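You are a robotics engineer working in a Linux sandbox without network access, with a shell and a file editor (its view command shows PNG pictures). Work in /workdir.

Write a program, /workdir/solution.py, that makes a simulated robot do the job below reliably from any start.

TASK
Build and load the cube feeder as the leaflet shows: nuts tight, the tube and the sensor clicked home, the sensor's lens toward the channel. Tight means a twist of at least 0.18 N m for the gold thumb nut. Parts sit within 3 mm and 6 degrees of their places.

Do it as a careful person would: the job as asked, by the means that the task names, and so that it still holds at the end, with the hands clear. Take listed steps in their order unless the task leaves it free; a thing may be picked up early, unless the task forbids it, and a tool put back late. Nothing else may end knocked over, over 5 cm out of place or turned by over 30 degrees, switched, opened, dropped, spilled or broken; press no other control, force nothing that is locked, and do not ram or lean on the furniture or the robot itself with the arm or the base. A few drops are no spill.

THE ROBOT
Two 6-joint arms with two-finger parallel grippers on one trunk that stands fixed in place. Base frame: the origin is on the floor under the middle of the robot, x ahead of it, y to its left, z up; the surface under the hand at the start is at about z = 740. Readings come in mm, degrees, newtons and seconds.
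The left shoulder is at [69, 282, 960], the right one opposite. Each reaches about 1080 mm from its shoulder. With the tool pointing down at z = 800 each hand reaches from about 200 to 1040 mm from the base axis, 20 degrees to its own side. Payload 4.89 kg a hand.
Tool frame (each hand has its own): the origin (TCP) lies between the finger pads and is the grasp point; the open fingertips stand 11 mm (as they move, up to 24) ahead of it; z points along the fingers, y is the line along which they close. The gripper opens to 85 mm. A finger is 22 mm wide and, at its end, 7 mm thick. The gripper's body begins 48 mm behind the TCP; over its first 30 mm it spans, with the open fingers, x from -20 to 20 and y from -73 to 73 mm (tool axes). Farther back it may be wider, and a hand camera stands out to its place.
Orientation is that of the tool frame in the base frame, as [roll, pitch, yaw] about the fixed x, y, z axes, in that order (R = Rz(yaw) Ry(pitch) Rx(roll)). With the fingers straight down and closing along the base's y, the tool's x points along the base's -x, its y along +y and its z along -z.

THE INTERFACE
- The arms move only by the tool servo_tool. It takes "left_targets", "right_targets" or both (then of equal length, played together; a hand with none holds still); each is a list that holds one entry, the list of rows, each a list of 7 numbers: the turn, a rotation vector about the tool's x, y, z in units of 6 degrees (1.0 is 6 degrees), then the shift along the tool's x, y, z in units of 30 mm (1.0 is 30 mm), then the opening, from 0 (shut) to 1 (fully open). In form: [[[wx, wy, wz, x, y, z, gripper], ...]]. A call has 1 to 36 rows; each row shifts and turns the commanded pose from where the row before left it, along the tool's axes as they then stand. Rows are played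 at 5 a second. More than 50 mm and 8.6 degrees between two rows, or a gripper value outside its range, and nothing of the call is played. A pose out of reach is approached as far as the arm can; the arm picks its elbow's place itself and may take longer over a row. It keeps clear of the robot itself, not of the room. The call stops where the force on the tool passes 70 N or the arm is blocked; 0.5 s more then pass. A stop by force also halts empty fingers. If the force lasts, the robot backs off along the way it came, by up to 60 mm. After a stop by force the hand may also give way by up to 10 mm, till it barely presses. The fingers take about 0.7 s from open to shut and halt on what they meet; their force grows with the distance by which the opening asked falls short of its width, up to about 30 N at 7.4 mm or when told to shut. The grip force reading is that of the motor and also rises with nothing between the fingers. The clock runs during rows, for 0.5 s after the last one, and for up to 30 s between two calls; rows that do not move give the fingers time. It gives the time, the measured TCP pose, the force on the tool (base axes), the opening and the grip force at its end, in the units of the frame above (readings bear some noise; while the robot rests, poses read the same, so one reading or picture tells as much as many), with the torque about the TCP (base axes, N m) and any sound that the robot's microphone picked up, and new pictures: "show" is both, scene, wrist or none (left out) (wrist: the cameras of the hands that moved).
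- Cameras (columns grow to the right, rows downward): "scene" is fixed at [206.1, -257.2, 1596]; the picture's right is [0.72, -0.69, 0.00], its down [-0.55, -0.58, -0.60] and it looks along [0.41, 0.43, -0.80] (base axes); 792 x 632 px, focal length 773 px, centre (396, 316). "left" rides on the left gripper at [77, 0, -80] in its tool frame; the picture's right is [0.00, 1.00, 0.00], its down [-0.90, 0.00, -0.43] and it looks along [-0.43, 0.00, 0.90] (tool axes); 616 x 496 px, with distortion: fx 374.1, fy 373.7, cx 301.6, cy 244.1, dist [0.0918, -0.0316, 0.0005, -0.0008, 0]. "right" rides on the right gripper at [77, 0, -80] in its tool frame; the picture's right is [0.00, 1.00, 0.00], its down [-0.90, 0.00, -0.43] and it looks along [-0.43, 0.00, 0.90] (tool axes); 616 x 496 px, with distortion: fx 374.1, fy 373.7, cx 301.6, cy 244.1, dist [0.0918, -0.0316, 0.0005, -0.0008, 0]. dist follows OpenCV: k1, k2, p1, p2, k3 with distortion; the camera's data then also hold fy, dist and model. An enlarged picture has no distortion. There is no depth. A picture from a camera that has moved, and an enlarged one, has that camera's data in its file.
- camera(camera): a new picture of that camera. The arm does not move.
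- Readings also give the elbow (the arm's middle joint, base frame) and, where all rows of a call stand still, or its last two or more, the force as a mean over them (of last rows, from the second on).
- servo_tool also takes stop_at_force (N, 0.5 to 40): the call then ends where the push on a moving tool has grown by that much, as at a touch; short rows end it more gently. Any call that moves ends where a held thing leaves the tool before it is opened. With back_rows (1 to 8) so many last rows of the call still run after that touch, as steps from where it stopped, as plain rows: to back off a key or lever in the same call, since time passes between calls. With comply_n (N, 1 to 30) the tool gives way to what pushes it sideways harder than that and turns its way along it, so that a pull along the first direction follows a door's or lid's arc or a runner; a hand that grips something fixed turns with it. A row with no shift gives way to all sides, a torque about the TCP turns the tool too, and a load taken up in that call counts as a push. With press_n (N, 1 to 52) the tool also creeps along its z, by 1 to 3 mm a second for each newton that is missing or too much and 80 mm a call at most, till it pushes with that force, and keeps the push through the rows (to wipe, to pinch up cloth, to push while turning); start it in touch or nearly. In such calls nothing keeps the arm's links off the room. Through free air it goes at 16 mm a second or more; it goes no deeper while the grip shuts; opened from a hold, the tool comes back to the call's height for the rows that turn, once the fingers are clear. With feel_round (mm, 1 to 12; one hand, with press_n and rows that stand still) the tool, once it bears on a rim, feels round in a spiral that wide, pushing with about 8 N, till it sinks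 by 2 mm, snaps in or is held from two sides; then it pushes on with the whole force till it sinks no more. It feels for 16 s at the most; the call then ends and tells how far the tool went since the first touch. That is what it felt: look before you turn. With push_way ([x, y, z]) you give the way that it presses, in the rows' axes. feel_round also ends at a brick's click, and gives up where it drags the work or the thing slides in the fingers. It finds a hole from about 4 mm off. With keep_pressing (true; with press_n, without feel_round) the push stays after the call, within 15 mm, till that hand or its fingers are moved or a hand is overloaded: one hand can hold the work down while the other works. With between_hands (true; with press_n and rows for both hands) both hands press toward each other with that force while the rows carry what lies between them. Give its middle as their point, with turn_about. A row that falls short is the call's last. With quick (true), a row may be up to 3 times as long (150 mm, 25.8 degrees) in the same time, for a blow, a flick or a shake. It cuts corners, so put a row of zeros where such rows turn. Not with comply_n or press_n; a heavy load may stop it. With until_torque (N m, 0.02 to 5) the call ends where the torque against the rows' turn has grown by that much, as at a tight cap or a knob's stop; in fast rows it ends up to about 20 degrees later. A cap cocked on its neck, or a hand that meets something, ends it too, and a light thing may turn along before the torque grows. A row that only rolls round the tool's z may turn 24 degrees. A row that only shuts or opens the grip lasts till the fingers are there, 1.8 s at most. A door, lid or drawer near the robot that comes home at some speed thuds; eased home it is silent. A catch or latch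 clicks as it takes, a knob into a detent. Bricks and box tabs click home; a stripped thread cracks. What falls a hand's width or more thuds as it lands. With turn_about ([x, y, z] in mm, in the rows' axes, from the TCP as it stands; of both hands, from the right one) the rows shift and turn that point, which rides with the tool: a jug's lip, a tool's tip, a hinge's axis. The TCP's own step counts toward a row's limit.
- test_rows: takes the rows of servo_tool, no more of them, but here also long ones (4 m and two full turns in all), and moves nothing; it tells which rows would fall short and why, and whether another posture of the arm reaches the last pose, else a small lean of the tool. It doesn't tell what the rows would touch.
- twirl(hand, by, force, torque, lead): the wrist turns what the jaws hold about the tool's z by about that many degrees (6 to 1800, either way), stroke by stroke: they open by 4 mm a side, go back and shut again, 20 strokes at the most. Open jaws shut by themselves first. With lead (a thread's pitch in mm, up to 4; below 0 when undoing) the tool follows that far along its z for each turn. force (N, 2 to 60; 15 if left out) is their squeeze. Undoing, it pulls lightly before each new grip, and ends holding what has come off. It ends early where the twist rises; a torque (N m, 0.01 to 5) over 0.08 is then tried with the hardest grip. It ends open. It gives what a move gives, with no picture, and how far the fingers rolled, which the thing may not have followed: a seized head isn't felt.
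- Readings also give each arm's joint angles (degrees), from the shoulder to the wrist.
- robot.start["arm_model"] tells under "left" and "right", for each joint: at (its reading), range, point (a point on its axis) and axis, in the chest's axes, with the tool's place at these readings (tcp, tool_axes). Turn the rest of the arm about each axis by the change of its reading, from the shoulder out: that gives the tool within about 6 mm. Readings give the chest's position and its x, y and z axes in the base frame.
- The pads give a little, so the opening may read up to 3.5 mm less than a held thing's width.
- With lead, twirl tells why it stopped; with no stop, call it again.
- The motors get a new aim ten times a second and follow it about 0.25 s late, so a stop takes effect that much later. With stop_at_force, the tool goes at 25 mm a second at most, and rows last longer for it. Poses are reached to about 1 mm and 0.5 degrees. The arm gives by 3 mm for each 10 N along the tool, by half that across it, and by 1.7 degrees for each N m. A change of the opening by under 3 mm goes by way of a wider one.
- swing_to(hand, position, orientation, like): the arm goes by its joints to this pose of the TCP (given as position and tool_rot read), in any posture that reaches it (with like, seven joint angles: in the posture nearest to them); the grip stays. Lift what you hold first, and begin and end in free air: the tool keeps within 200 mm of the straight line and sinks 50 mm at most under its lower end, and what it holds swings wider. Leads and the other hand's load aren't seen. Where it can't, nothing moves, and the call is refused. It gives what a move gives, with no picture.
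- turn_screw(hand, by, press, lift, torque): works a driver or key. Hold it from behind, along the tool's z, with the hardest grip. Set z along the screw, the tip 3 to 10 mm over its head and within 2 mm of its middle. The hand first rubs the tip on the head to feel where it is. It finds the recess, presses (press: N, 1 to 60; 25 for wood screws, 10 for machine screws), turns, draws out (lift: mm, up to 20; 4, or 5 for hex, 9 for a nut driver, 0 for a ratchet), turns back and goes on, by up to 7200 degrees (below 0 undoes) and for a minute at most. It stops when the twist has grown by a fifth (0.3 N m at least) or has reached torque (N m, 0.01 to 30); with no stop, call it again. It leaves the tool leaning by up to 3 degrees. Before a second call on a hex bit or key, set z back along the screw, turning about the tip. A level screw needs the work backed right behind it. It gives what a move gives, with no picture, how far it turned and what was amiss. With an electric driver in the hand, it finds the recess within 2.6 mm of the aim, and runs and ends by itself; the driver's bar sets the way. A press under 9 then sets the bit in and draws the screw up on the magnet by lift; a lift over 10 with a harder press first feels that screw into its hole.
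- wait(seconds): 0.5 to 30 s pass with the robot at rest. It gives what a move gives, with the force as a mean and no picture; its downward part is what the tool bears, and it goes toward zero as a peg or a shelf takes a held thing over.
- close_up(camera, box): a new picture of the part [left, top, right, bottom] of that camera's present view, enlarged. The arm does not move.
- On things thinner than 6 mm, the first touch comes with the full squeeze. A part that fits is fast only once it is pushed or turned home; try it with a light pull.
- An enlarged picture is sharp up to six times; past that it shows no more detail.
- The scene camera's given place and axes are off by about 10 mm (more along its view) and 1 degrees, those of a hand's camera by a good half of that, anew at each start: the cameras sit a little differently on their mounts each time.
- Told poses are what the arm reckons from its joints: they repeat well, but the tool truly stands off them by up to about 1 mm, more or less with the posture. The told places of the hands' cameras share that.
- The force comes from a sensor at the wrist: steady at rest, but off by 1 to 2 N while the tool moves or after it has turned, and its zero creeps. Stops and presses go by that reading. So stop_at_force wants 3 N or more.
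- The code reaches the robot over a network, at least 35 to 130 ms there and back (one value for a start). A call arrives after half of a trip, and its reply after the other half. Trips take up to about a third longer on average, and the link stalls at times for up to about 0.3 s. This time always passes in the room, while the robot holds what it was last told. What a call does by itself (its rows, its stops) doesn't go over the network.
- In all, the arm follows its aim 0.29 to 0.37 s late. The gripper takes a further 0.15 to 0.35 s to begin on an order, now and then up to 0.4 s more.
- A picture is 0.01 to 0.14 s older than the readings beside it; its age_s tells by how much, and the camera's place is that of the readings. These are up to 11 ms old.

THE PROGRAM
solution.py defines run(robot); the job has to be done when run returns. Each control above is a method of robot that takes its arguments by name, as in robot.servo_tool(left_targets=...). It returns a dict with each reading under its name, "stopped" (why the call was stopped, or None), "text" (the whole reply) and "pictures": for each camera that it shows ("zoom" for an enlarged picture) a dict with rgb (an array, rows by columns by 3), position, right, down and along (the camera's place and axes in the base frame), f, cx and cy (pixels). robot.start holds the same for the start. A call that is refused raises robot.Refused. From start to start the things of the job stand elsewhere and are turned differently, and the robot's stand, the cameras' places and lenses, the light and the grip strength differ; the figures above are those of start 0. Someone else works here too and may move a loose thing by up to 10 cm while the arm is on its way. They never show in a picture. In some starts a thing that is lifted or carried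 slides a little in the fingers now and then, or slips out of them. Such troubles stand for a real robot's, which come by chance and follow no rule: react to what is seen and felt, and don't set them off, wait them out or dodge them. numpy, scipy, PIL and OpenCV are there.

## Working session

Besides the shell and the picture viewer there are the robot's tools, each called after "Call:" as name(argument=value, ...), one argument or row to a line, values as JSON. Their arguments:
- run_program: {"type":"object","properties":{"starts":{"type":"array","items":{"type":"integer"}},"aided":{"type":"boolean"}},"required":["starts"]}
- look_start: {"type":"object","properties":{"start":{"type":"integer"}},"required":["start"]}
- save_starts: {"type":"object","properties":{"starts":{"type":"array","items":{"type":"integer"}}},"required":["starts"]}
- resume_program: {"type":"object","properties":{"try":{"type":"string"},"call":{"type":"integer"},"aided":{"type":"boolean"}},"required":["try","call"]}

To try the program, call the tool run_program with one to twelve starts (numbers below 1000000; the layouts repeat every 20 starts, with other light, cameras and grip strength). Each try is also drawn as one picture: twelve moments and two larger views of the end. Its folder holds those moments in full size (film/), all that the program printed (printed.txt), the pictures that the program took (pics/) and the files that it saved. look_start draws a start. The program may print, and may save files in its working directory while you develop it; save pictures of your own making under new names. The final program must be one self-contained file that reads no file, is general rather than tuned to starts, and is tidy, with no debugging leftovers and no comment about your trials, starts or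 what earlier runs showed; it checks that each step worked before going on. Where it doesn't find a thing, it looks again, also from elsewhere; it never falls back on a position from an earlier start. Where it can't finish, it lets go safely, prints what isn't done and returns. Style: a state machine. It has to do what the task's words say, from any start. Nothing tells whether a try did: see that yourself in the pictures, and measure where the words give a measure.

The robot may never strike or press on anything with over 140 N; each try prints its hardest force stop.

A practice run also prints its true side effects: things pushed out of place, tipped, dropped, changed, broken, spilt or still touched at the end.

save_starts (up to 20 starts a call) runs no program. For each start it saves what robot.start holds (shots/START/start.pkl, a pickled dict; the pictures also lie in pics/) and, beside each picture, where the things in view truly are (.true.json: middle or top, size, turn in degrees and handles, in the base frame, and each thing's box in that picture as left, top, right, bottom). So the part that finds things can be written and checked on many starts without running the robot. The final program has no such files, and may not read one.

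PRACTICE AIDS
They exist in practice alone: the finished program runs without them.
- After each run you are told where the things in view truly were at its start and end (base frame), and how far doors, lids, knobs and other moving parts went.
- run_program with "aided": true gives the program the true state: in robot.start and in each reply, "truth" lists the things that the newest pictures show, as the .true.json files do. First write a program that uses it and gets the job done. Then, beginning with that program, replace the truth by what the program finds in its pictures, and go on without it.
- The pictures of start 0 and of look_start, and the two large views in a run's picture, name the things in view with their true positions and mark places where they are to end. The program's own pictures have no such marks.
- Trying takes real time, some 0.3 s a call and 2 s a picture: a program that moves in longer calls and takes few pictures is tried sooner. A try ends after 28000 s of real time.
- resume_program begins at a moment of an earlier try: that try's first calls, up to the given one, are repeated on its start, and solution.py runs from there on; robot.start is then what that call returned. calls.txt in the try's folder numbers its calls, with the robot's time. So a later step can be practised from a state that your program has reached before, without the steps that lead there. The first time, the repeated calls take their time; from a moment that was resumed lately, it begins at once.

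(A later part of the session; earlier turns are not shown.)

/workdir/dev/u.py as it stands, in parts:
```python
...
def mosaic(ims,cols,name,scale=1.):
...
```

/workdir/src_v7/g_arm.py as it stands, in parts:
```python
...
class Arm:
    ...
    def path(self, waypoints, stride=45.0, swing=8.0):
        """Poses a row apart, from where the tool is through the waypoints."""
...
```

Call:
run_program(
  starts=[165,166,167,168,169,170,171,172,173,174,175,176],
  aided=false,
)

```text
start 165: the program ran to its end; ended at 951 s after 345 calls; force stops 0; side effects: none; picture: runs/043_start165/film.png
truly, at the start (base frame, mm): blue pusher middle [865.0, 153.0, 765.0], turned 82.0 degrees; orange bridge middle [639.0, 224.0, 751.0], turned -40.0 degrees; purple cube middle [886.0, 21.0, 752.0], turned 101.0 degrees; white cube middle [827.0, -168.0, 752.0], turned -163.0 degrees; pink cube middle [693.0, -58.0, 752.0], turned -125.0 degrees; steel weight middle [617.0, 49.0, 762.0], turned 40.0 degrees; gold thumb nut middle [843.0, 69.0, 747.0], turned 174.0 degrees; gold thumb nut middle [743.0, -257.0, 747.0], turned 140.0 degrees; magazine tube middle [761.0, -84.0, 771.0], turned -97.0 degrees; green sensor middle [572.0, 371.0, 762.0], turned -66.0 degrees; sensor stand middle [715.0, 455.0, 748.0], turned -90.0 degrees
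truly, at the end (base frame, mm): blue pusher middle [745.0, 160.0, 783.0], turned -90.0 degrees; orange bridge middle [745.0, 110.0, 796.0], turned -90.0 degrees; purple cube middle [744.0, 111.0, 770.0], turned 90.0 degrees; white cube middle [746.0, 110.0, 795.0], turned 180.0 degrees; pink cube middle [746.0, 110.0, 820.0], turned -90.0 degrees; steel weight middle [745.0, 111.0, 855.0], turned 90.0 degrees; gold thumb nut middle [689.0, 110.0, 800.0], turned 98.0 degrees; gold thumb nut middle [801.0, 110.0, 800.0], turned -179.0 degrees; magazine tube middle [745.0, 110.0, 824.0], turned -90.0 degrees; green sensor middle [793.0, 35.0, 772.0], turned -90.0 degrees; sensor stand middle [715.0, 455.0, 748.0], turned -90.0 degrees
done: pusher in the channel
done: sensor clicked into its socket
done: bridge on the studs
done: first nut tight
done: second nut tight
done: tube clicked into the bridge
done: purple cube in the tube
done: white cube in the tube
done: pink cube in the tube
done: weight on the cubes

start 166: the program ran to its end; ended at 1314 s after 500 calls; force stops 0; side effects: none; picture: runs/043_start166/film.png
truly, at the start (base frame, mm): blue pusher middle [663.0, 315.0, 765.0], turned 89.0 degrees; orange bridge middle [470.0, 183.0, 751.0], turned 5.0 degrees; purple cube middle [678.0, -273.0, 752.0], turned 153.0 degrees; white cube middle [616.0, -262.0, 752.0], turned 78.0 degrees; pink cube middle [764.0, -61.0, 752.0], turned 178.0 degrees; steel weight middle [792.0, 87.0, 762.0], turned 12.0 degrees; gold thumb nut middle [548.0, 55.0, 747.0], turned -64.0 degrees; gold thumb nut middle [588.0, -167.0, 747.0], turned -109.0 degrees; magazine tube middle [716.0, -154.0, 771.0], turned 38.0 degrees; green sensor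 middle [609.0, 275.0, 762.0], turned 125.0 degrees; sensor stand middle [615.0, 405.0, 748.0], turned -90.0 degrees
truly, at the end (base frame, mm): orange bridge middle [645.0, 60.0, 796.0], turned -90.0 degrees; purple cube middle [644.0, 59.0, 770.0], turned 180.0 degrees; white cube middle [645.0, 61.0, 795.0], turned 90.0 degrees; pink cube middle [646.0, 60.0, 820.0], turned -180.0 degrees; steel weight middle [645.0, 60.0, 855.0], turned 0.0 degrees; gold thumb nut middle [589.0, 60.0, 800.0], turned -82.0 degrees; gold thumb nut middle [701.0, 60.0, 800.0], turned -109.0 degrees; magazine tube middle [645.0, 60.0, 824.0], turned 0.0 degrees; sensor stand middle [615.0, 405.0, 748.0], turned -90.0 degrees; scrap tray middle [665.0, 600.0, 751.0], turned -93.0 degrees; black thumb nut middle [525.0, 745.0, 747.0], turned 90.0 degrees
done: pusher in the channel
done: sensor clicked into its socket
done: bridge on the studs
CARRY: the fingers are empty
VERIFY: the nut is not at its seat
done: first nut tight
done: second nut tight
done: tube clicked into the bridge
done: purple cube in the tube
done: white cube in the tube
done: pink cube in the tube
GRASP: the fingers are empty
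done: weight on the cubes

start 167: the program ran to its end; ended at 924 s after 340 calls; force stops 0; side effects: none; picture: runs/043_start167/film.png
truly, at the start (base frame, mm): blue pusher middle [737.0, 223.0, 765.0], turned 74.0 degrees; orange bridge middle [541.0, 162.0, 751.0], turned -81.0 degrees; purple cube middle [511.0, 1.0, 752.0], turned 67.0 degrees; white cube middle [838.0, 16.0, 752.0], turned -50.0 degrees; pink cube middle [814.0, -80.0, 752.0], turned -74.0 degrees; steel weight middle [732.0, -156.0, 762.0], turned -2.0 degrees; gold thumb nut middle [794.0, -127.0, 747.0], turned -86.0 degrees; gold thumb nut middle [491.0, -295.0, 747.0], turned -48.0 degrees; magazine tube middle [486.0, -216.0, 771.0], turned -114.0 degrees; green sensor middle [801.0, 148.0, 762.0], turned 107.0 degrees; sensor stand middle [665.0, 355.0, 748.0], turned -90.0 degrees
truly, at the end (base frame, mm): blue pusher middle [695.0, 59.0, 783.0], turned -90.0 degrees; orange bridge middle [695.0, 10.0, 796.0], turned -90.0 degrees; purple cube middle [695.0, 10.0, 770.0], turned 92.0 degrees; white cube middle [694.0, 10.0, 795.0], turned 1.0 degrees; pink cube middle [695.0, 11.0, 820.0], turned -90.0 degrees; steel weight middle [696.0, 10.0, 855.0], turned 0.0 degrees; gold thumb nut middle [639.0, 10.0, 800.0], turned -24.0 degrees; gold thumb nut middle [751.0, 10.0, 800.0], turned -10.0 degrees; magazine tube middle [695.0, 10.0, 824.0], turned -90.0 degrees; sensor stand middle [665.0, 355.0, 748.0], turned -90.0 degrees; black thumb nut middle [575.0, 695.0, 747.0], turned 90.0 degrees; scrap tray middle [715.0, 550.0, 751.0], turned -93.0 degrees
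done: pusher in the channel
done: sensor clicked into its socket
done: bridge on the studs
done: first nut tight
done: second nut tight
done: tube clicked into the bridge
done: purple cube in the tube
done: white cube in the tube
done: pink cube in the tube
done: weight on the cubes

start 168: the program ran to its end; ended at 970 s after 337 calls; force stops 0; side effects: none; picture: runs/043_start168/film.png
truly, at the start (base frame, mm): blue pusher middle [649.0, 339.0, 765.0], turned 116.0 degrees; orange bridge middle [812.0, 396.0, 751.0], turned -178.0 degrees; purple cube middle [656.0, -291.0, 752.0], turned -72.0 degrees; white cube middle [861.0, 208.0, 752.0], turned -47.0 degrees; pink cube middle [491.0, -97.0, 752.0], turned 98.0 degrees; steel weight middle [700.0, -37.0, 762.0], turned 63.0 degrees; gold thumb nut middle [676.0, -95.0, 747.0], turned 52.0 degrees; gold thumb nut middle [591.0, -98.0, 747.0], turned -180.0 degrees; magazine tube middle [734.0, -158.0, 771.0], turned -145.0 degrees; green sensor middle [851.0, 288.0, 762.0], turned -11.0 degrees
truly, at the end (base frame, mm): orange bridge middle [745.0, 110.0, 796.0], turned 90.0 degrees; purple cube middle [745.0, 110.0, 770.0], turned -91.0 degrees; white cube middle [746.0, 111.0, 795.0], turned 2.0 degrees; pink cube middle [745.0, 111.0, 820.0], turned 179.0 degrees; steel weight middle [746.0, 110.0, 855.0], turned 91.0 degrees; gold thumb nut middle [689.0, 110.0, 800.0], turned 22.0 degrees; gold thumb nut middle [801.0, 110.0, 800.0], turned -178.0 degrees; magazine tube middle [745.0, 110.0, 824.0], turned -180.0 degrees; sensor stand middle [715.0, 455.0, 748.0], turned -90.0 degrees
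done: pusher in the channel
done: sensor clicked into its socket
done: bridge on the studs
done: first nut tight
done: second nut tight
done: tube clicked into the bridge
done: purple cube in the tube
done: white cube in the tube
done: pink cube in the tube
done: weight on the cubes

start 169: the program ran to its end; ended at 1022 s after 374 calls; force stops 0; side effects: none; picture: runs/043_start169/film.png
truly, at the start (base frame, mm): blue pusher middle [663.0, 299.0, 765.0], turned -5.0 degrees; orange bridge middle [855.0, 403.0, 751.0], turned -155.0 degrees; purple cube middle [814.0, -152.0, 752.0], turned 92.0 degrees; white cube middle [529.0, 0.0, 752.0], turned -6.0 degrees; pink cube middle [806.0, -28.0, 752.0], turned 36.0 degrees; steel weight middle [549.0, -149.0, 762.0], turned -93.0 degrees; gold thumb nut middle [706.0, -279.0, 747.0], turned -51.0 degrees; gold thumb nut middle [895.0, -281.0, 747.0], turned -113.0 degrees; magazine tube middle [639.0, -111.0, 771.0], turned 85.0 degrees; green sensor middle [486.0, 109.0, 762.0], turned -139.0 degrees; sensor stand middle [665.0, 405.0, 748.0], turned -90.0 degrees
truly, at the end (base frame, mm): blue pusher middle [695.0, 109.0, 783.0], turned -90.0 degrees; orange bridge middle [696.0, 60.0, 796.0], turned 90.0 degrees; purple cube middle [695.0, 59.0, 770.0], turned 87.0 degrees; white cube middle [696.0, 59.0, 795.0], turned 1.0 degrees; pink cube middle [696.0, 60.0, 820.0], turned -3.0 degrees; steel weight middle [696.0, 60.0, 855.0], turned -90.0 degrees; gold thumb nut middle [639.0, 60.0, 800.0], turned -43.0 degrees; gold thumb nut middle [751.0, 60.0, 800.0], turned -102.0 degrees; magazine tube middle [696.0, 60.0, 824.0], turned 91.0 degrees; green sensor middle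 [743.0, -15.0, 772.0], turned -90.0 degrees; sensor stand middle [665.0, 405.0, 748.0], turned -90.0 degrees; scrap tray middle [715.0, 600.0, 751.0], turned -93.0 degrees; black thumb nut middle [575.0, 745.0, 747.0], turned 90.0 degrees
CARRY: the fingers are empty
done: pusher in the channel
done: sensor clicked into its socket
CARRY: the fingers are empty
done: bridge on the studs
done: first nut tight
done: second nut tight
done: tube clicked into the bridge
done: purple cube in the tube
done: white cube in the tube
done: pink cube in the tube
done: weight on the cubes

start 170: the program ran to its end; ended at 1116 s after 414 calls; force stops 0; side effects: none; picture: runs/043_start170/film.png
truly, at the start (base frame, mm): blue pusher middle [560.0, 123.0, 765.0], turned 142.0 degrees; orange bridge middle [763.0, 280.0, 751.0], turned 43.0 degrees; purple cube middle [835.0, -44.0, 752.0], turned -25.0 degrees; white cube middle [786.0, -115.0, 752.0], turned 102.0 degrees; pink cube middle [875.0, 89.0, 752.0], turned 30.0 degrees; steel weight middle [835.0, -121.0, 762.0], turned -123.0 degrees; gold thumb nut middle [624.0, -63.0, 747.0], turned 53.0 degrees; gold thumb nut middle [552.0, 25.0, 747.0], turned 78.0 degrees; magazine tube middle [767.0, -216.0, 771.0], turned -176.0 degrees; green sensor middle [542.0, 209.0, 762.0], turned 55.0 degrees; sensor stand middle [715.0, 405.0, 748.0], turned -90.0 degrees
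truly, at the end (base frame, mm): blue pusher middle [745.0, 110.0, 783.0], turned -90.0 degrees; orange bridge middle [745.0, 60.0, 796.0], turned 90.0 degrees; purple cube middle [745.0, 60.0, 770.0], turned -1.0 degrees; white cube middle [746.0, 61.0, 795.0], turned 91.0 degrees; pink cube middle [744.0, 61.0, 820.0], turned 1.0 degrees; steel weight middle [744.0, 61.0, 855.0], turned -90.0 degrees; gold thumb nut middle [689.0, 60.0, 800.0], turned 15.0 degrees; gold thumb nut middle [801.0, 60.0, 800.0], turned 52.0 degrees; magazine tube middle [745.0, 60.0, 824.0], turned -180.0 degrees; green sensor middle [793.0, -15.0, 772.0], turned -90.0 degrees; sensor stand middle [715.0, 405.0, 748.0], turned -90.0 degrees; black thumb nut middle [625.0, 745.0, 747.0], turned 90.0 degrees; scrap tray middle [765.0, 600.0, 751.0], turned -93.0 degrees
CARRY: the fingers are empty
GRASP: the pusher is no longer where it was
done: pusher in the channel
done: sensor clicked into its socket
done: bridge on the studs
done: first nut tight
done: second nut tight
done: tube clicked into the bridge
done: purple cube in the tube
done: white cube in the tube
done: pink cube in the tube
done: weight on the cubes

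start 171: the program ran to its end; ended at 1626 s after 439 calls; force stops 0; side effects: none; picture: runs/043_start171/film.png
truly, at the start (base frame, mm): blue pusher middle [525.0, 295.0, 765.0], turned -23.0 degrees; orange bridge middle [723.0, 331.0, 751.0], turned -41.0 degrees; purple cube middle [477.0, 72.0, 752.0], turned 48.0 degrees; white cube middle [549.0, 32.0, 752.0], turned 156.0 degrees; pink cube middle [688.0, -269.0, 752.0], turned -68.0 degrees; steel weight middle [763.0, 0.0, 762.0], turned 45.0 degrees; gold thumb nut middle [716.0, -135.0, 747.0], turned -15.0 degrees; gold thumb nut middle [761.0, 150.0, 747.0], turned 171.0 degrees; magazine tube middle [520.0, -229.0, 771.0], turned 14.0 degrees; green sensor middle [523.0, 135.0, 762.0], turned -11.0 degrees; sensor stand middle [615.0, 405.0, 748.0], turned -90.0 degrees; feeder leaflet middle [924.0, 60.0, 873.0], turned -90.0 degrees; scrap tray middle [665.0, 600.0, 751.0], turned -93.0 degrees
truly, at the end (base frame, mm): blue pusher middle [645.0, 110.0, 783.0], turned -90.0 degrees; orange bridge middle [645.0, 61.0, 796.0], turned -90.0 degrees; purple cube middle [645.0, 59.0, 770.0], turned 91.0 degrees; white cube middle [646.0, 62.0, 795.0], turned 90.0 degrees; pink cube middle [646.0, 61.0, 820.0], turned -88.0 degrees; steel weight middle [645.0, 62.0, 855.0], turned 90.0 degrees; gold thumb nut middle [701.0, 60.0, 800.0], turned -42.0 degrees; gold thumb nut middle [589.0, 60.0, 800.0], turned 98.0 degrees; magazine tube middle [645.0, 61.0, 824.0], turned 0.0 degrees; sensor stand middle [615.0, 405.0, 748.0], turned -90.0 degrees; scrap tray middle [665.0, 600.0, 751.0], turned -93.0 degrees; black thumb nut middle [525.0, 745.0, 747.0], turned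 90.0 degrees
done: pusher in the channel
done: sensor clicked into its socket
done: bridge on the studs
done: first nut tight
TIGHTEN: the nut didn't come tight
VERIFY: the nut is not home
TIGHTEN: the nut didn't come tight
VERIFY: the nut is not home
TIGHTEN: the nut didn't come tight
VERIFY: the nut is not home
done: second nut tight
done: tube clicked into the bridge
done: purple cube in the tube
NUDGE_CUBE: the first cube is off its place, and can't be got at now
done: white cube in the tube
done: pink cube in the tube
done: weight on the cubes

start 172: the program ran to its end; ended at 940 s after 352 calls; force stops 0; side effects: none; picture: runs/043_start172/film.png
truly, at the start (base frame, mm): blue pusher middle [510.0, 319.0, 765.0], turned 131.0 degrees; orange bridge middle [524.0, 176.0, 751.0], turned 50.0 degrees; purple cube middle [818.0, 35.0, 752.0], turned -49.0 degrees; white cube middle [582.0, -241.0, 752.0], turned 35.0 degrees; pink cube middle [597.0, -161.0, 752.0], turned 144.0 degrees; steel weight middle [553.0, -9.0, 762.0], turned 169.0 degrees; gold thumb nut middle [738.0, -251.0, 747.0], turned 77.0 degrees; gold thumb nut middle [658.0, -142.0, 747.0], turned 32.0 degrees; magazine tube middle [739.0, -363.0, 771.0], turned -88.0 degrees; green sensor middle [623.0, 260.0, 762.0], turned -169.0 degrees; sensor stand middle [665.0, 355.0, 748.0], turned -90.0 degrees
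truly, at the end (base frame, mm): blue pusher middle [695.0, 60.0, 783.0], turned -90.0 degrees; orange bridge middle [695.0, 10.0, 796.0], turned 90.0 degrees; purple cube middle [695.0, 12.0, 770.0], turned -90.0 degrees; white cube middle [694.0, 9.0, 795.0], turned 0.0 degrees; pink cube middle [696.0, 10.0, 820.0], turned -177.0 degrees; steel weight middle [695.0, 11.0, 855.0], turned -179.0 degrees; gold thumb nut middle [751.0, 10.0, 800.0], turned 85.0 degrees; gold thumb nut middle [639.0, 10.0, 800.0], turned 37.0 degrees; magazine tube middle [695.0, 10.0, 824.0], turned -90.0 degrees; green sensor middle [743.0, -65.0, 772.0], turned -90.0 degrees; sensor stand middle [665.0, 355.0, 748.0], turned -90.0 degrees; black thumb nut middle [575.0, 695.0, 747.0], turned 90.0 degrees; scrap tray middle [715.0, 550.0, 751.0], turned -93.0 degrees
done: pusher in the channel
done: sensor clicked into its socket
done: bridge on the studs
GRASP: the nut is no longer where it was
done: first nut tight
done: second nut tight
done: tube clicked into the bridge
done: purple cube in the tube
done: white cube in the tube
done: pink cube in the tube
done: weight on the cubes

start 173: the program ran to its end; ended at 2387 s after 797 calls; force stops 0; side effects: none; picture: runs/043_start173/film.png
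truly, at the start (base frame, mm): blue pusher middle [527.0, 433.0, 765.0], turned -121.0 degrees; orange bridge middle [824.0, 451.0, 751.0], turned -177.0 degrees; purple cube middle [627.0, 114.0, 752.0], turned -142.0 degrees; white cube middle [595.0, 212.0, 752.0], turned -168.0 degrees; pink cube middle [526.0, 83.0, 752.0], turned 53.0 degrees; steel weight middle [636.0, -109.0, 762.0], turned 13.0 degrees; gold thumb nut middle [752.0, -281.0, 747.0], turned -44.0 degrees; gold thumb nut middle [793.0, -69.0, 747.0], turned -124.0 degrees; magazine tube middle [733.0, -223.0, 771.0], turned -68.0 degrees; green sensor middle [634.0, 494.0, 762.0], turned -120.0 degrees; sensor stand middle [715.0, 505.0, 748.0], turned -90.0 degrees
truly, at the end (base frame, mm): blue pusher middle [745.0, 210.0, 783.0], turned -90.0 degrees; orange bridge middle [746.0, 160.0, 796.0], turned 90.0 degrees; purple cube middle [746.0, 159.0, 804.0], turned -180.0 degrees; white cube middle [595.0, 212.0, 752.0], turned -168.0 degrees; steel weight middle [636.0, -109.0, 762.0], turned 13.0 degrees; gold thumb nut middle [801.0, 160.0, 800.0], turned 48.0 degrees; gold thumb nut middle [689.0, 160.0, 800.0], turned -122.0 degrees; magazine tube middle [746.0, 159.0, 824.0], turned -180.0 degrees; green sensor middle [793.0, 85.0, 772.0], turned -90.0 degrees; sensor stand middle [715.0, 505.0, 748.0], turned -90.0 degrees
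CARRY: the fingers are empty
CARRY: the fingers are empty
done: pusher in the channel
done: sensor clicked into its socket
done: bridge on the studs
done: first nut tight
CARRY: the fingers are empty
done: second nut tight
CARRY: the fingers are empty
VERIFY: the tube is not at its seat
GRASP: the tube is no longer where it was
done: tube clicked into the bridge
VERIFY: the purple cube is not at its seat
DRAG: the purple cube can't be got at
VERIFY: the purple cube is not at its seat
DRAG: the purple cube can't be got at
VERIFY: the purple cube is not at its seat
DRAG: the purple cube can't be got at
VERIFY: the purple cube is not at its seat
DRAG: the purple cube can't be got at
VERIFY: the purple cube is not at its seat
DRAG: the purple cube can't be got at
VERIFY: the purple cube is not at its seat
DRAG: the purple cube can't be got at
VERIFY: the purple cube is not at its seat
DRAG: the purple cube can't be got at
VERIFY: the purple cube is not at its seat
DRAG: the purple cube can't be got at
VERIFY: the purple cube is not at its seat
DRAG: the purple cube can't be got at
VERIFY: the purple cube is not at its seat
DRAG: the purple cube can't be got at
VERIFY: the purple cube is not at its seat
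the purple cube doesn't show anywhere
not done: purple cube in the tube; white cube in the tube; pink cube in the tube; weight on the cubes

start 174: the program ran to its end; ended at 926 s after 345 calls; force stops 0; side effects: none; picture: runs/043_start174/film.png
truly, at the start (base frame, mm): blue pusher middle [659.0, 233.0, 765.0], turned -117.0 degrees; orange bridge middle [451.0, 153.0, 751.0], turned -162.0 degrees; purple cube middle [708.0, -273.0, 752.0], turned 125.0 degrees; white cube middle [788.0, -311.0, 752.0], turned 121.0 degrees; pink cube middle [596.0, -334.0, 752.0], turned 56.0 degrees; steel weight middle [506.0, -24.0, 762.0], turned 25.0 degrees; gold thumb nut middle [564.0, -182.0, 747.0], turned 51.0 degrees; gold thumb nut middle [666.0, -181.0, 747.0], turned 12.0 degrees; magazine tube middle [519.0, -110.0, 771.0], turned 126.0 degrees; green sensor middle [598.0, 166.0, 762.0], turned 97.0 degrees; feeder leaflet middle [908.0, 1.0, 873.0], turned -93.0 degrees; sensor stand middle [615.0, 355.0, 748.0], turned -90.0 degrees
truly, at the end (base frame, mm): blue pusher middle [646.0, 59.0, 783.0], turned -90.0 degrees; orange bridge middle [645.0, 10.0, 796.0], turned -90.0 degrees; purple cube middle [645.0, 10.0, 770.0], turned 90.0 degrees; white cube middle [645.0, 11.0, 795.0], turned 91.0 degrees; pink cube middle [645.0, 9.0, 820.0], turned 90.0 degrees; steel weight middle [646.0, 10.0, 855.0], turned 0.0 degrees; gold thumb nut middle [589.0, 10.0, 800.0], turned 24.0 degrees; gold thumb nut middle [701.0, 10.0, 800.0], turned 13.0 degrees; magazine tube middle [645.0, 10.0, 824.0], turned 180.0 degrees; green sensor middle [693.0, -65.0, 772.0], turned -90.0 degrees; sensor stand middle [615.0, 355.0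, 748.0], turned -90.0 degrees; scrap tray middle [665.0, 550.0, 751.0], turned -93.0 degrees; black thumb nut middle [525.0, 695.0, 747.0], turned 90.0 degrees
done: pusher in the channel
done: sensor clicked into its socket
done: bridge on the studs
done: first nut tight
done: second nut tight
done: tube clicked into the bridge
done: purple cube in the tube
done: white cube in the tube
done: pink cube in the tube
done: weight on the cubes

start 175: the program ran to its end; ended at 964 s after 361 calls; force stops 0; side effects: none; picture: runs/043_start175/film.png
truly, at the start (base frame, mm): blue pusher middle [504.0, 129.0, 765.0], turned -158.0 degrees; orange bridge middle [820.0, 312.0, 751.0], turned -171.0 degrees; purple cube middle [717.0, -181.0, 752.0], turned -39.0 degrees; white cube middle [593.0, 100.0, 752.0], turned -26.0 degrees; pink cube middle [855.0, 58.0, 752.0], turned -159.0 degrees; steel weight middle [901.0, -279.0, 762.0], turned 179.0 degrees; gold thumb nut middle [873.0, -59.0, 747.0], turned -169.0 degrees; gold thumb nut middle [611.0, -24.0, 747.0], turned 161.0 degrees; magazine tube middle [589.0, -89.0, 771.0], turned 72.0 degrees; green sensor middle [550.0, 257.0, 762.0], turned 100.0 degrees
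truly, at the end (base frame, mm): blue pusher middle [746.0, 160.0, 783.0], turned -90.0 degrees; orange bridge middle [746.0, 110.0, 796.0], turned 90.0 degrees; purple cube middle [746.0, 109.0, 770.0], turned 1.0 degrees; white cube middle [746.0, 110.0, 795.0], turned 2.0 degrees; pink cube middle [746.0, 110.0, 820.0], turned 179.0 degrees; steel weight middle [746.0, 111.0, 855.0], turned -179.0 degrees; gold thumb nut middle [801.0, 110.0, 800.0], turned -135.0 degrees; gold thumb nut middle [689.0, 110.0, 800.0], turned 105.0 degrees; magazine tube middle [746.0, 110.0, 824.0], turned 90.0 degrees; sensor stand middle [715.0, 455.0, 748.0], turned -90.0 degrees
done: pusher in the channel
done: sensor clicked into its socket
done: bridge on the studs
done: first nut tight
done: second nut tight
done: tube clicked into the bridge
done: purple cube in the tube
done: white cube in the tube
done: pink cube in the tube
done: weight on the cubes

start 176: the program ran to its end; ended at 901 s after 334 calls; force stops 0; side effects: none; picture: runs/043_start176/film.png
truly, at the start (base frame, mm): blue pusher middle [593.0, 144.0, 765.0], turned -91.0 degrees; orange bridge middle [836.0, 376.0, 751.0], turned 81.0 degrees; purple cube middle [719.0, -84.0, 752.0], turned -119.0 degrees; white cube middle [508.0, -28.0, 752.0], turned -126.0 degrees; pink cube middle [633.0, -24.0, 752.0], turned -52.0 degrees; steel weight middle [862.0, -11.0, 762.0], turned 141.0 degrees; gold thumb nut middle [869.0, 188.0, 747.0], turned 112.0 degrees; gold thumb nut middle [880.0, 54.0, 747.0], turned -40.0 degrees; magazine tube middle [593.0, 46.0, 771.0], turned 73.0 degrees; green sensor middle [662.0, 254.0, 762.0], turned 59.0 degrees; sensor stand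 middle [715.0, 455.0, 748.0], turned -90.0 degrees
truly, at the end (base frame, mm): blue pusher middle [745.0, 160.0, 783.0], turned -90.0 degrees; orange bridge middle [745.0, 111.0, 796.0], turned 90.0 degrees; purple cube middle [744.0, 109.0, 770.0], turned -88.0 degrees; white cube middle [745.0, 111.0, 795.0], turned -88.0 degrees; pink cube middle [746.0, 111.0, 820.0], turned 0.0 degrees; steel weight middle [745.0, 112.0, 855.0], turned 180.0 degrees; gold thumb nut middle [689.0, 110.0, 800.0], turned 48.0 degrees; gold thumb nut middle [801.0, 110.0, 800.0], turned -8.0 degrees; magazine tube middle [745.0, 111.0, 824.0], turned 90.0 degrees; green sensor middle [793.0, 35.0, 772.0], turned -90.0 degrees; sensor stand middle [715.0, 455.0, 748.0], turned -90.0 degrees
done: pusher in the channel
done: sensor clicked into its socket
done: bridge on the studs
done: first nut tight
done: second nut tight
done: tube clicked into the bridge
done: purple cube in the tube
done: white cube in the tube
done: pink cube in the tube
done: weight on the cubes
```

```bash
cd /workdir; ls runs/043_start173 runs/043_start173/pics | head -20; ls runs/043_start173/pics | wc -l; sed -n 1,5p runs/043_start173/calls.txt | cut -c1-200; cat dev/u.py | head -40; cat dev/tap.py
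```

```text
runs/043_start173:
calls.txt
film
film.png
pics
printed.txt
solution.py

runs/043_start173/pics:
000_left.json
000_left.png
000_right.json
000_right.png
000_scene.json
000_scene.png
003_left.json
003_left.png
006_left.json
006_left.png
010_right.json
754
1 2.7 s servo_tool
2 4.5 s servo_tool
3 4.6 s camera
4 8.1 s servo_tool
5 8.3 s camera
import pickle,numpy as np,glob,json,cv2
from PIL import Image
from scipy.spatial.transform import Rotation as Ro
np.set_printoptions(suppress=True,precision=3,linewidth=200)
def load(n,s='*'):
    return pickle.load(open(sorted(glob.glob(f'/workdir/runs/{n:03d}_start{s}/log.pkl'))[0],'rb'))
def mosaic(ims,cols,name,scale=1.):
    h=max(i.shape[0] for i in ims);w=max(i.shape[1] for i in ims)
    rows=(len(ims)+cols-1)//cols
    M=np.zeros((rows*h,cols*w,3),np.uint8)
    for k,i in enumerate(ims):
        if i.ndim==2: i=np.dstack([i]*3)
        M[k//cols*h:k//cols*h+i.shape[0],k%cols*w:k%cols*w+i.shape[1]]=i
    if scale!=1: M=cv2.resize(M,None,fx=scale,fy=scale,interpolation=cv2.INTER_AREA if scale<1 else cv2.INTER_CUBIC)
    Image.fromarray(M).save('/workdir/pics/'+name+'.png')


# ================================================================ development harness
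import pickle, time, base64, zlib
np.set_printoptions(suppress=True, linewidth=200)
LOG = {"calls": [], "states": []}
RESUME = None
HOOK = None
SPENT = Counter()


def show(thing):
    return "%s %s yaw %.1f lean %.1f e%.2f c%.2f" % (thing.kind.name, np.round(thing.middle, 1), heading(thing.pose), lean(thing.pose), thing.edges, thing.colour)


KINDS = {k.name: k for k in LOOSE_KINDS + [FEEDER, LEAFLET]}


def freeze(job):
    ids = {}
    def enc(o):
        if isinstance(o, Kind): return ("K", o.name)
        if isinstance(o, Step): return ("S", (STEPS + [SHOVE]).index(o))
        if isinstance(o, Arm): return ("A", o.name)
        if isinstance(o, State): return ("E", o.name)
        if isinstance(o, (Thing, Plan, Bench, Handle, Grip)):
            if id(o) not in ids:
                ids[id(o)] = None
                ids[id(o)] = (type(o).__name__, {k: enc(v) for k, v in vars(o).items()})
            return ("O", id(o))
        if isinstance(o, Counter): return ("C", [(enc(k), v) for k, v in o.items()])
        if isinstance(o, View): return ("W", (o.rgb.astype(np.uint8), o.focal, o.centre, o.lens, o.pose, o.tint)) if not hasattr(o, "packed") else ("W", o.packed)
        if isinstance(o, tuple) and len(o) == 3 and isinstance(o[2], View):
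            o[2].packed = enc(o[2])[1]
            return ("L", [enc(v) for v in o])
        if isinstance(o, list): return ("L", [enc(v) for v in o])
        return ("V", copy.deepcopy(o))
    top = {k: enc(v) for k, v in vars(job).items() if k not in ("robot", "arms")}
    arms = {n: {k: copy.deepcopy(v) for k, v in vars(a).items() if k not in ("robot", "reply", "first_picture")} for n, a in job.arms.items()}
    return top, arms, ids


def thaw(job, frozen):
    top, arms, ids = frozen
    made = {}
    def dec(e):
        t, v = e
        if t == "K": return KINDS[v]
        if t == "W": return View(v[0].astype(np.float32), *v[1:])
        if t == "S": return (STEPS + [SHOVE])[v]
        if t == "A": return job.arms[v]
        if t == "E": return State[v]
        if t == "C": return Counter({dec(k): n for k, n in v})
        if t == "L": return [dec(x) for x in v]
        if t == "O":
            if v not in made:
                made[v] = object.__new__(globals()[ids[v][0]])
                vars(made[v]).update({k: dec(x) for k, x in ids[v][1].items()})
            return made[v]
        return copy.deepcopy(v)
    for n, d in arms.items(): vars(job.arms[n]).update(d)
    vars(job).update({k: dec(v) for k, v in top.items()})


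def dev_state(job, state):
    n = job.robot.count
    LOG["states"].append((n, state.name, freeze(job)))
    print("== %s @%d %s" % (state.name, n, job.steps[0].kind.name if job.steps else ""))


def dev_resume(job, state):
    if RESUME is None: return state
    thaw(job, RESUME["frozen"])
    if job.bench is not None and not hasattr(job.bench, "in_vain"): job.bench.in_vain = []
    return (HOOK(job) if HOOK else None) or State[RESUME["state"]]


def slim(reply):
    out = dict(reply)
    out["pictures"] = {k: {a: (b.shape if a == "rgb" else b) for a, b in p.items()} for k, p in (reply.get("pictures") or {}).items()}
    return out


class Tap:
    def __init__(self, robot):
        self._robot, self.Refused, self.start, self.count = robot, robot.Refused, dict(robot.start), 0
        if RESUME:
            self.count = RESUME["count"]
            self.start = {**RESUME["start"], **RESUME["last"], **robot.start}
            self.start["pictures"] = {k: {**p, "rgb": np.zeros(p["rgb"], np.uint8)} for k, p in RESUME["start"]["pictures"].items()}
        LOG["start"] = slim(self.start)

    def __getattr__(self, name):
        def call(**arguments):
            t0 = time.time()
            reply = getattr(self._robot, name)(**arguments)
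            SPENT[name] += time.time() - t0
            self.count += 1
            LOG["calls"].append((self.count, name, arguments, slim(reply)))
            if "left_position" in reply:
                h = arguments.get("hand") or ("left" if "left_targets" in arguments else "right")
                rows = arguments.get(h + "_targets", [[]])[0]
                extra = [l for l in reply["text"].split("\n") if not l.startswith(("left_", "right_", "chest", "time_s", "left joints", "right joints"))]
                print("  #%d %s %s n%d %s t%.0f p%s r%s f%s tz%.2f w%.1f g%.0f %s" % (self.count, name[:5], h[0], len(rows), {k: v for k, v in arguments.items() if "targets" not in k and k not in ("push_way", "hand")} or "", reply["time_s"], reply[h + "_position"], reply[h + "_tool_rot"], reply[h + "_force"], reply[h + "_ft_torque"][2], reply[h + "_width"], reply[h + "_finger_force"], " | ".join(extra)))
            return reply
        return call


_run = run


def run(robot):
    import io, contextlib, traceback
    text, t0 = io.StringIO(), time.time()
    tap = Tap(robot)
    try:
        with contextlib.redirect_stdout(text):
            _run(tap)
    except Exception:
        text.write(traceback.format_exc())
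    finally:
        pickle.dump(LOG, open("log.pkl", "wb"))
        open("trace.txt", "w").write(text.getvalue())
    lines = text.getvalue().split("\n")
    print("done", sum(l.startswith("done") for l in lines), "real %.0f s" % (time.time() - t0), {k: round(v) for k, v in SPENT.items()})
    odd = [l for l in lines if l and not l.startswith((" ", "==", "done", "leaflet", "CARRY: dropped", "not done")) and "not at its seat" not in l]
    print("; ".join("%s x%d" % (k[:50], v) for k, v in list(Counter(odd).items())[-10:]))
```

View /workdir/runs/043_start173/film.png

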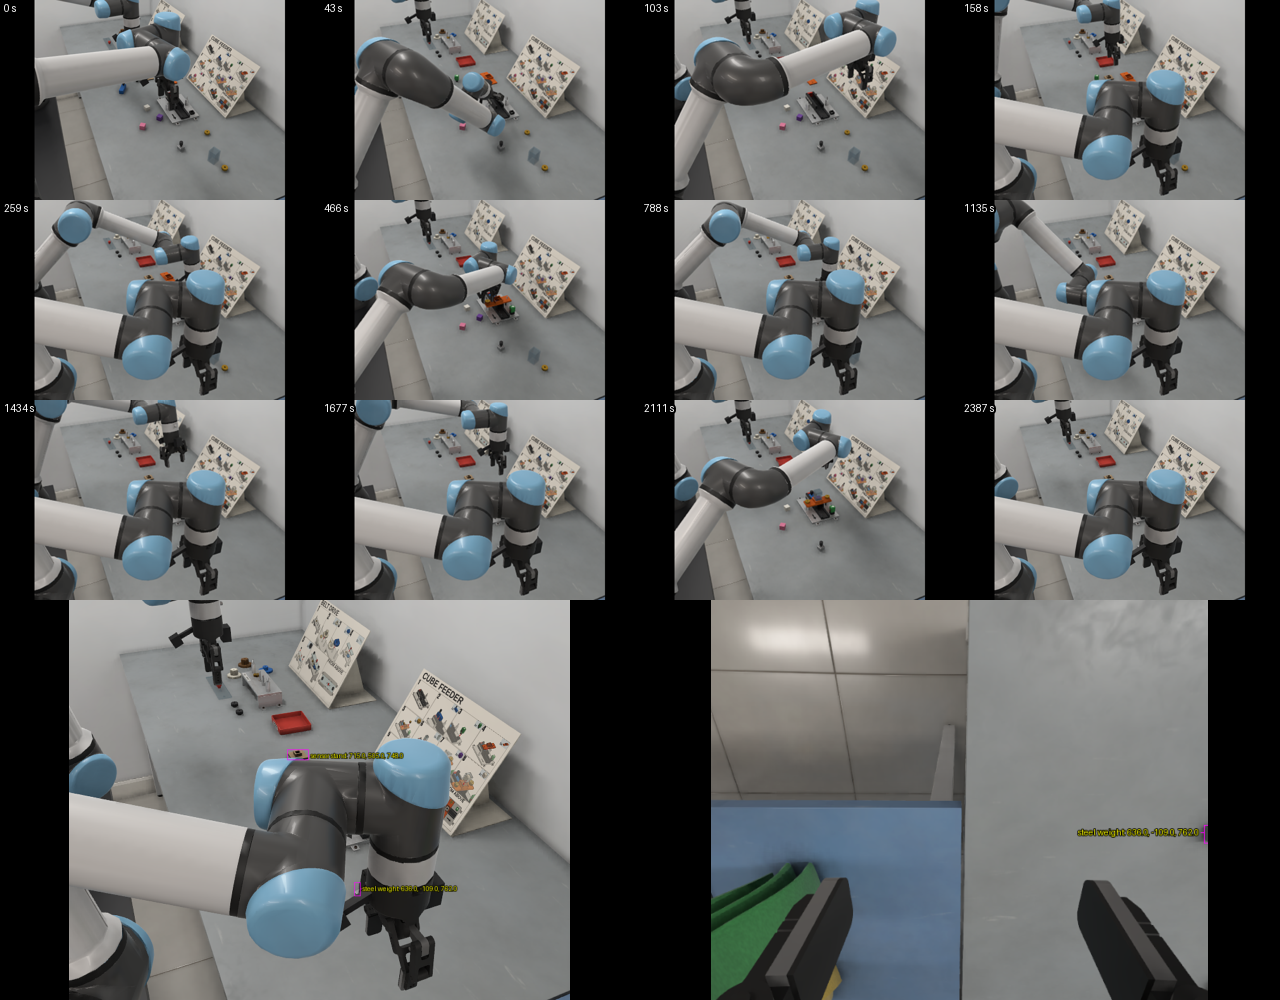

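```bash
cd /workdir; grep -n twirl runs/043_start173/calls.txt | tr '\n' ';'; ls runs/043_start173/pics/*zoom.png | sed 's/.*\///;s/_zoom.png//' | tr '\n' ' '
```

```text
192:192 400.4 s twirl;194:194 465.9 s twirl;196:196 504.1 s twirl;198:198 526.7 s twirl;200:200 542.0 s twirl;292:292 787.8 s twirl;294:294 852.2 s twirl;296:296 888.5 s twirl;298:298 899.7 s twirl;300:300 924.9 s twirl;015 018 020 023 025 028 032 035 037 040 043 045 049 050 051 052 053 055 056 057 060 065 066 067 077 081 084 091 095 098 102 109 112 116 119 122 129 132 135 139 141 150 153 157 160 163 166 176 179 182 185 189 191 200 203 208 211 214 217 240 243 246 249 252 255 261 265 268 272 280 283 289 291 293 295 300 303 306 308 314 317 320 323 326 348 351 355 359 362 368 371 374 379 381 383 388 391 394 396 402 405 408 411 413 420 422 424 426 430 433 437 440 443 447 449 453 455 463 466 469 472 475 477 481 484 485 496 499 502 512 514 516 521 524 527 537 539 541 546 549 552 562 564 566 571 574 577 587 589 591 596 599 602 612 614 616 621 624 627 637 639 641 645 648 651 662 664 666 670 673 676 687 689 691 695 698 701 711 713 715 720 723 726 736 738 740 742 744 746 776 778 780 782 784 786 789 791 793 795 797 799 829 831 833 835 837 839 841 843 845 850 853 856 
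```

```bash
cd /workdir/dev; python - <<'E'
from u import *
ns=[443,447,449,453,455,463,466,469,472,475,477,481,484,485,496,499,502,512,514,516]
ims=[]
for n in ns:
    im=np.array(Image.open(f'/workdir/runs/043_start173/pics/{n:03d}_zoom.png').convert('RGB'))
    im=cv2.resize(im,(330,266),interpolation=cv2.INTER_AREA)
    cv2.putText(im,str(n),(5,20),0,0.7,(255,255,0),2); ims.append(im)
mosaic(ims,5,'a')
E
```

```text
(no output)
```

View /workdir/pics/a.png

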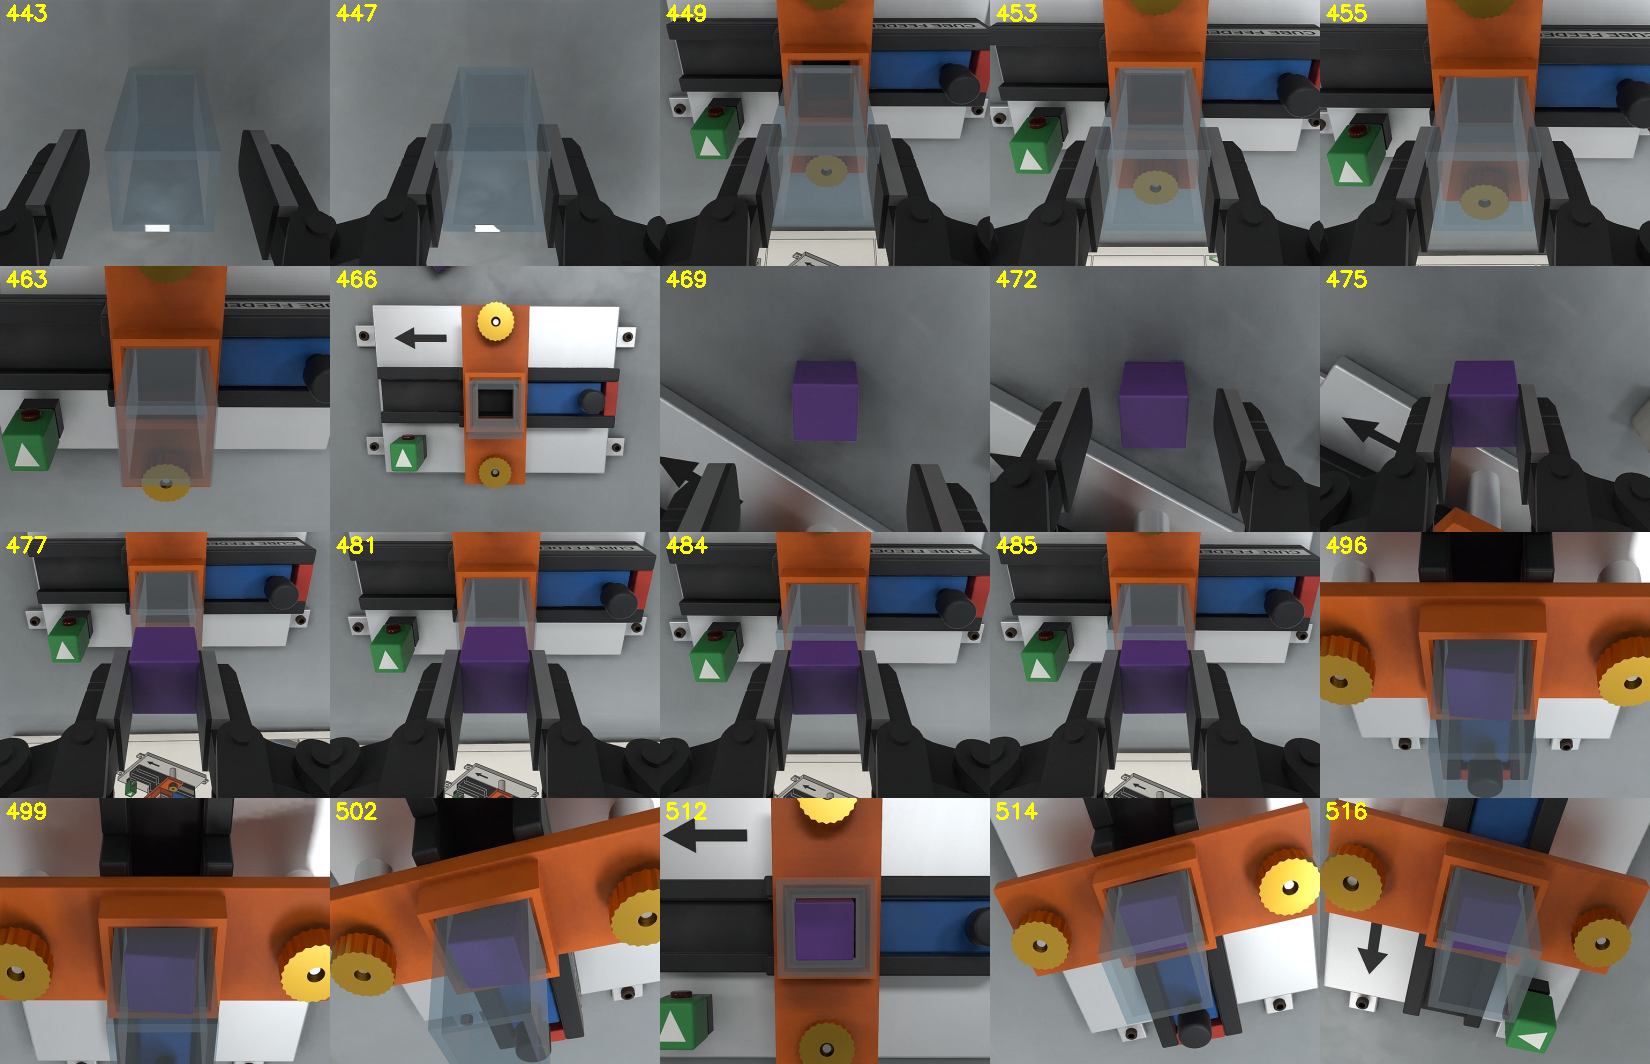

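```bash
cd /workdir/dev; python - <<'E'
from u import *
import os
R='/workdir/runs/043_start173/'
z=sorted(int(os.path.basename(f)[:3]) for f in glob.glob(R+'pics/*zoom.png'))
c=[l.split() for l in open(R+'calls.txt')]
cu=[int(l[0]) for l in c if l[3]=='close_up']
print(len(z),len(cu))
print([(a,b) for a,b in zip(z,cu) if 440<a<520])
ims=[np.array(Image.open(R+f'pics/{n:03d}_zoom.png').convert('RGB')) for n in (466,512,496,499)]
print([i.shape for i in ims])
def crop(i,f):
    h,w=i.shape[:2]; return cv2.resize(i[int(h*(.5-f)):int(h*(.5+f)),int(w*(.5-f)):int(w*(.5+f))],(616,496),interpolation=cv2.INTER_CUBIC)
mosaic([crop(ims[0],.15),crop(ims[1],.25),crop(ims[2],.4),crop(ims[3],.4)],2,'a')
E
sed -n 420,445p /workdir/runs/043_start173/calls.txt | tr '\n' ';'; cat x_slip.py | head -60
```

```text
213 213
[(443, 396), (447, 399), (449, 401), (453, 405), (455, 407), (463, 415), (466, 418), (469, 421), (472, 424), (475, 427), (477, 429), (481, 433), (484, 435), (485, 436), (496, 447), (499, 450), (502, 453), (512, 463), (514, 465), (516, 467)]
[(500, 616, 3), (500, 616, 3), (500, 616, 3), (500, 616, 3)]
420 1169.7 s camera;421 1170.0 s close_up;422 1171.4 s servo_tool;423 1174.0 s servo_tool;424 1174.1 s close_up;425 1176.7 s servo_tool;426 1178.6 s servo_tool;427 1178.8 s close_up;428 1182.5 s servo_tool;429 1182.6 s close_up;430 1183.1 s camera;431 1184.8 s servo_tool;432 1186.5 s servo_tool;433 1186.5 s close_up;434 1195.9 s servo_tool;435 1196.1 s close_up;436 1196.7 s close_up;437 1197.1 s camera;438 1198.6 s servo_tool;439 1200.0 s servo_tool;440 1201.3 s servo_tool;441 1202.7 s servo_tool;442 1204.1 s servo_tool;443 1207.1 s servo_tool;444 1209.0 s servo_tool;445 1213.6 s servo_tool;
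class Job2(Job):
    """drops parts on purpose; skips the twirling"""
    def travel(self, goal):
        arm = self.arm
        if not hasattr(Job2, 'rng') and self.bench and self.part: Job2.rng = np.random.default_rng(SEED + int(self.bench.feeder.pose[0, 3] * 100))
        if self.held is None or self.tries["drops"] >= DROPS or self.relaying or self.step.kind.name not in ONLY:
            return Job.travel(self, goal)
        self.tries["drops"] += 1
        path = arm.path(self.bench.route(arm, goal, apply(self.held, self.part.kind.shape.table[::3, :3])), 35)
        far = max(Job2.rng.uniform(-15, FAR), 1)
        k = next(i for i, p in enumerate(path) if np.linalg.norm((p - goal)[:2, 3]) <= far)
        k = max(k - 2, 0)
        steps = [inverse(a) @ b for a, b in itertools.pairwise(path[:k + 4])] + [np.eye(4)] * 2
        rows = [[*rotation_vector(s) / 6, *position(s) / 30, (arm.width + 6) / 85 * (i >= k)] for i, s in enumerate(steps)]
        for i in range(0, len(rows), 36):
            arm.call("servo_tool", **{f"{arm.name}_targets": [np.array(rows[i:i + 36]).tolist()]})
        arm.set_jaws(0)
        self.tries["setbacks"] -= 1
        raise Setback("dropped")

    def check_pusher(self):
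        return Job.check_pusher(self) if self.bench.built(PUSHER) else State.CHOOSE

    def give_up(self):
        print("FAILED", self.step.title)
        if self.step.kind in (BRIDGE, TUBE, *CUBES): return Job.give_up(self)
        Job.give_up(self)
        self.steps.pop(0)
        return State.REVIEW

    def survey(self):
        self.steps = [s for s in self.steps if s.kind is not NUT or NUTS]
        return Job.survey(self)


SEED, DROPS, FAR, NUTS = 5, 1, 200, True
ONLY = [k.name for k in LOOSE_KINDS]
_run = lambda robot: Job2(robot).run()
```

View /workdir/pics/a.png

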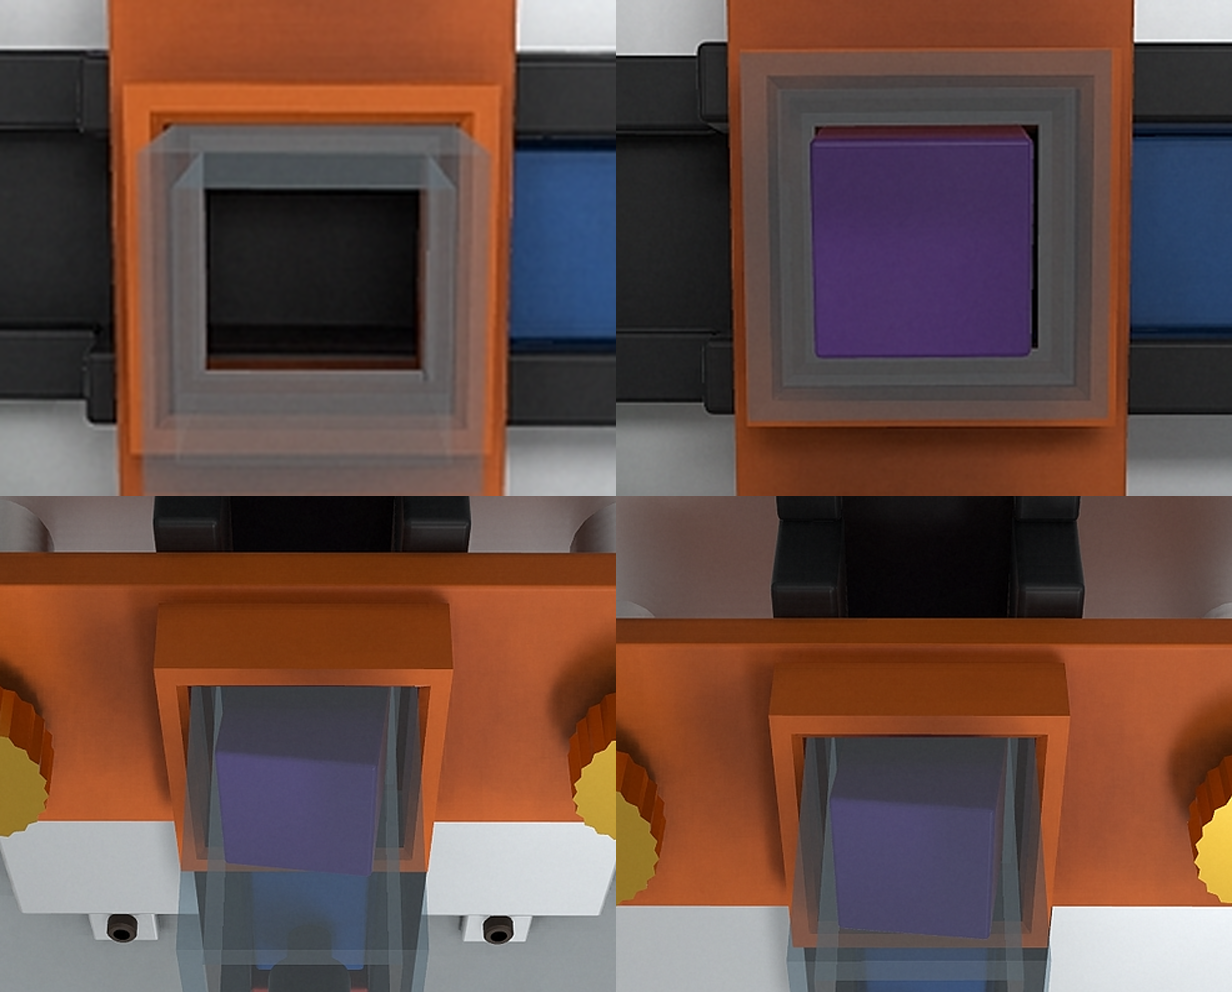

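Call:
save_starts(
  starts=[173,171],
)

```text
shots/173: start.pkl, pics/000_scene.true.json, pics/000_right.true.json, pics/000_left.true.json
shots/171: start.pkl, pics/000_scene.true.json, pics/000_right.true.json, pics/000_left.true.json
```

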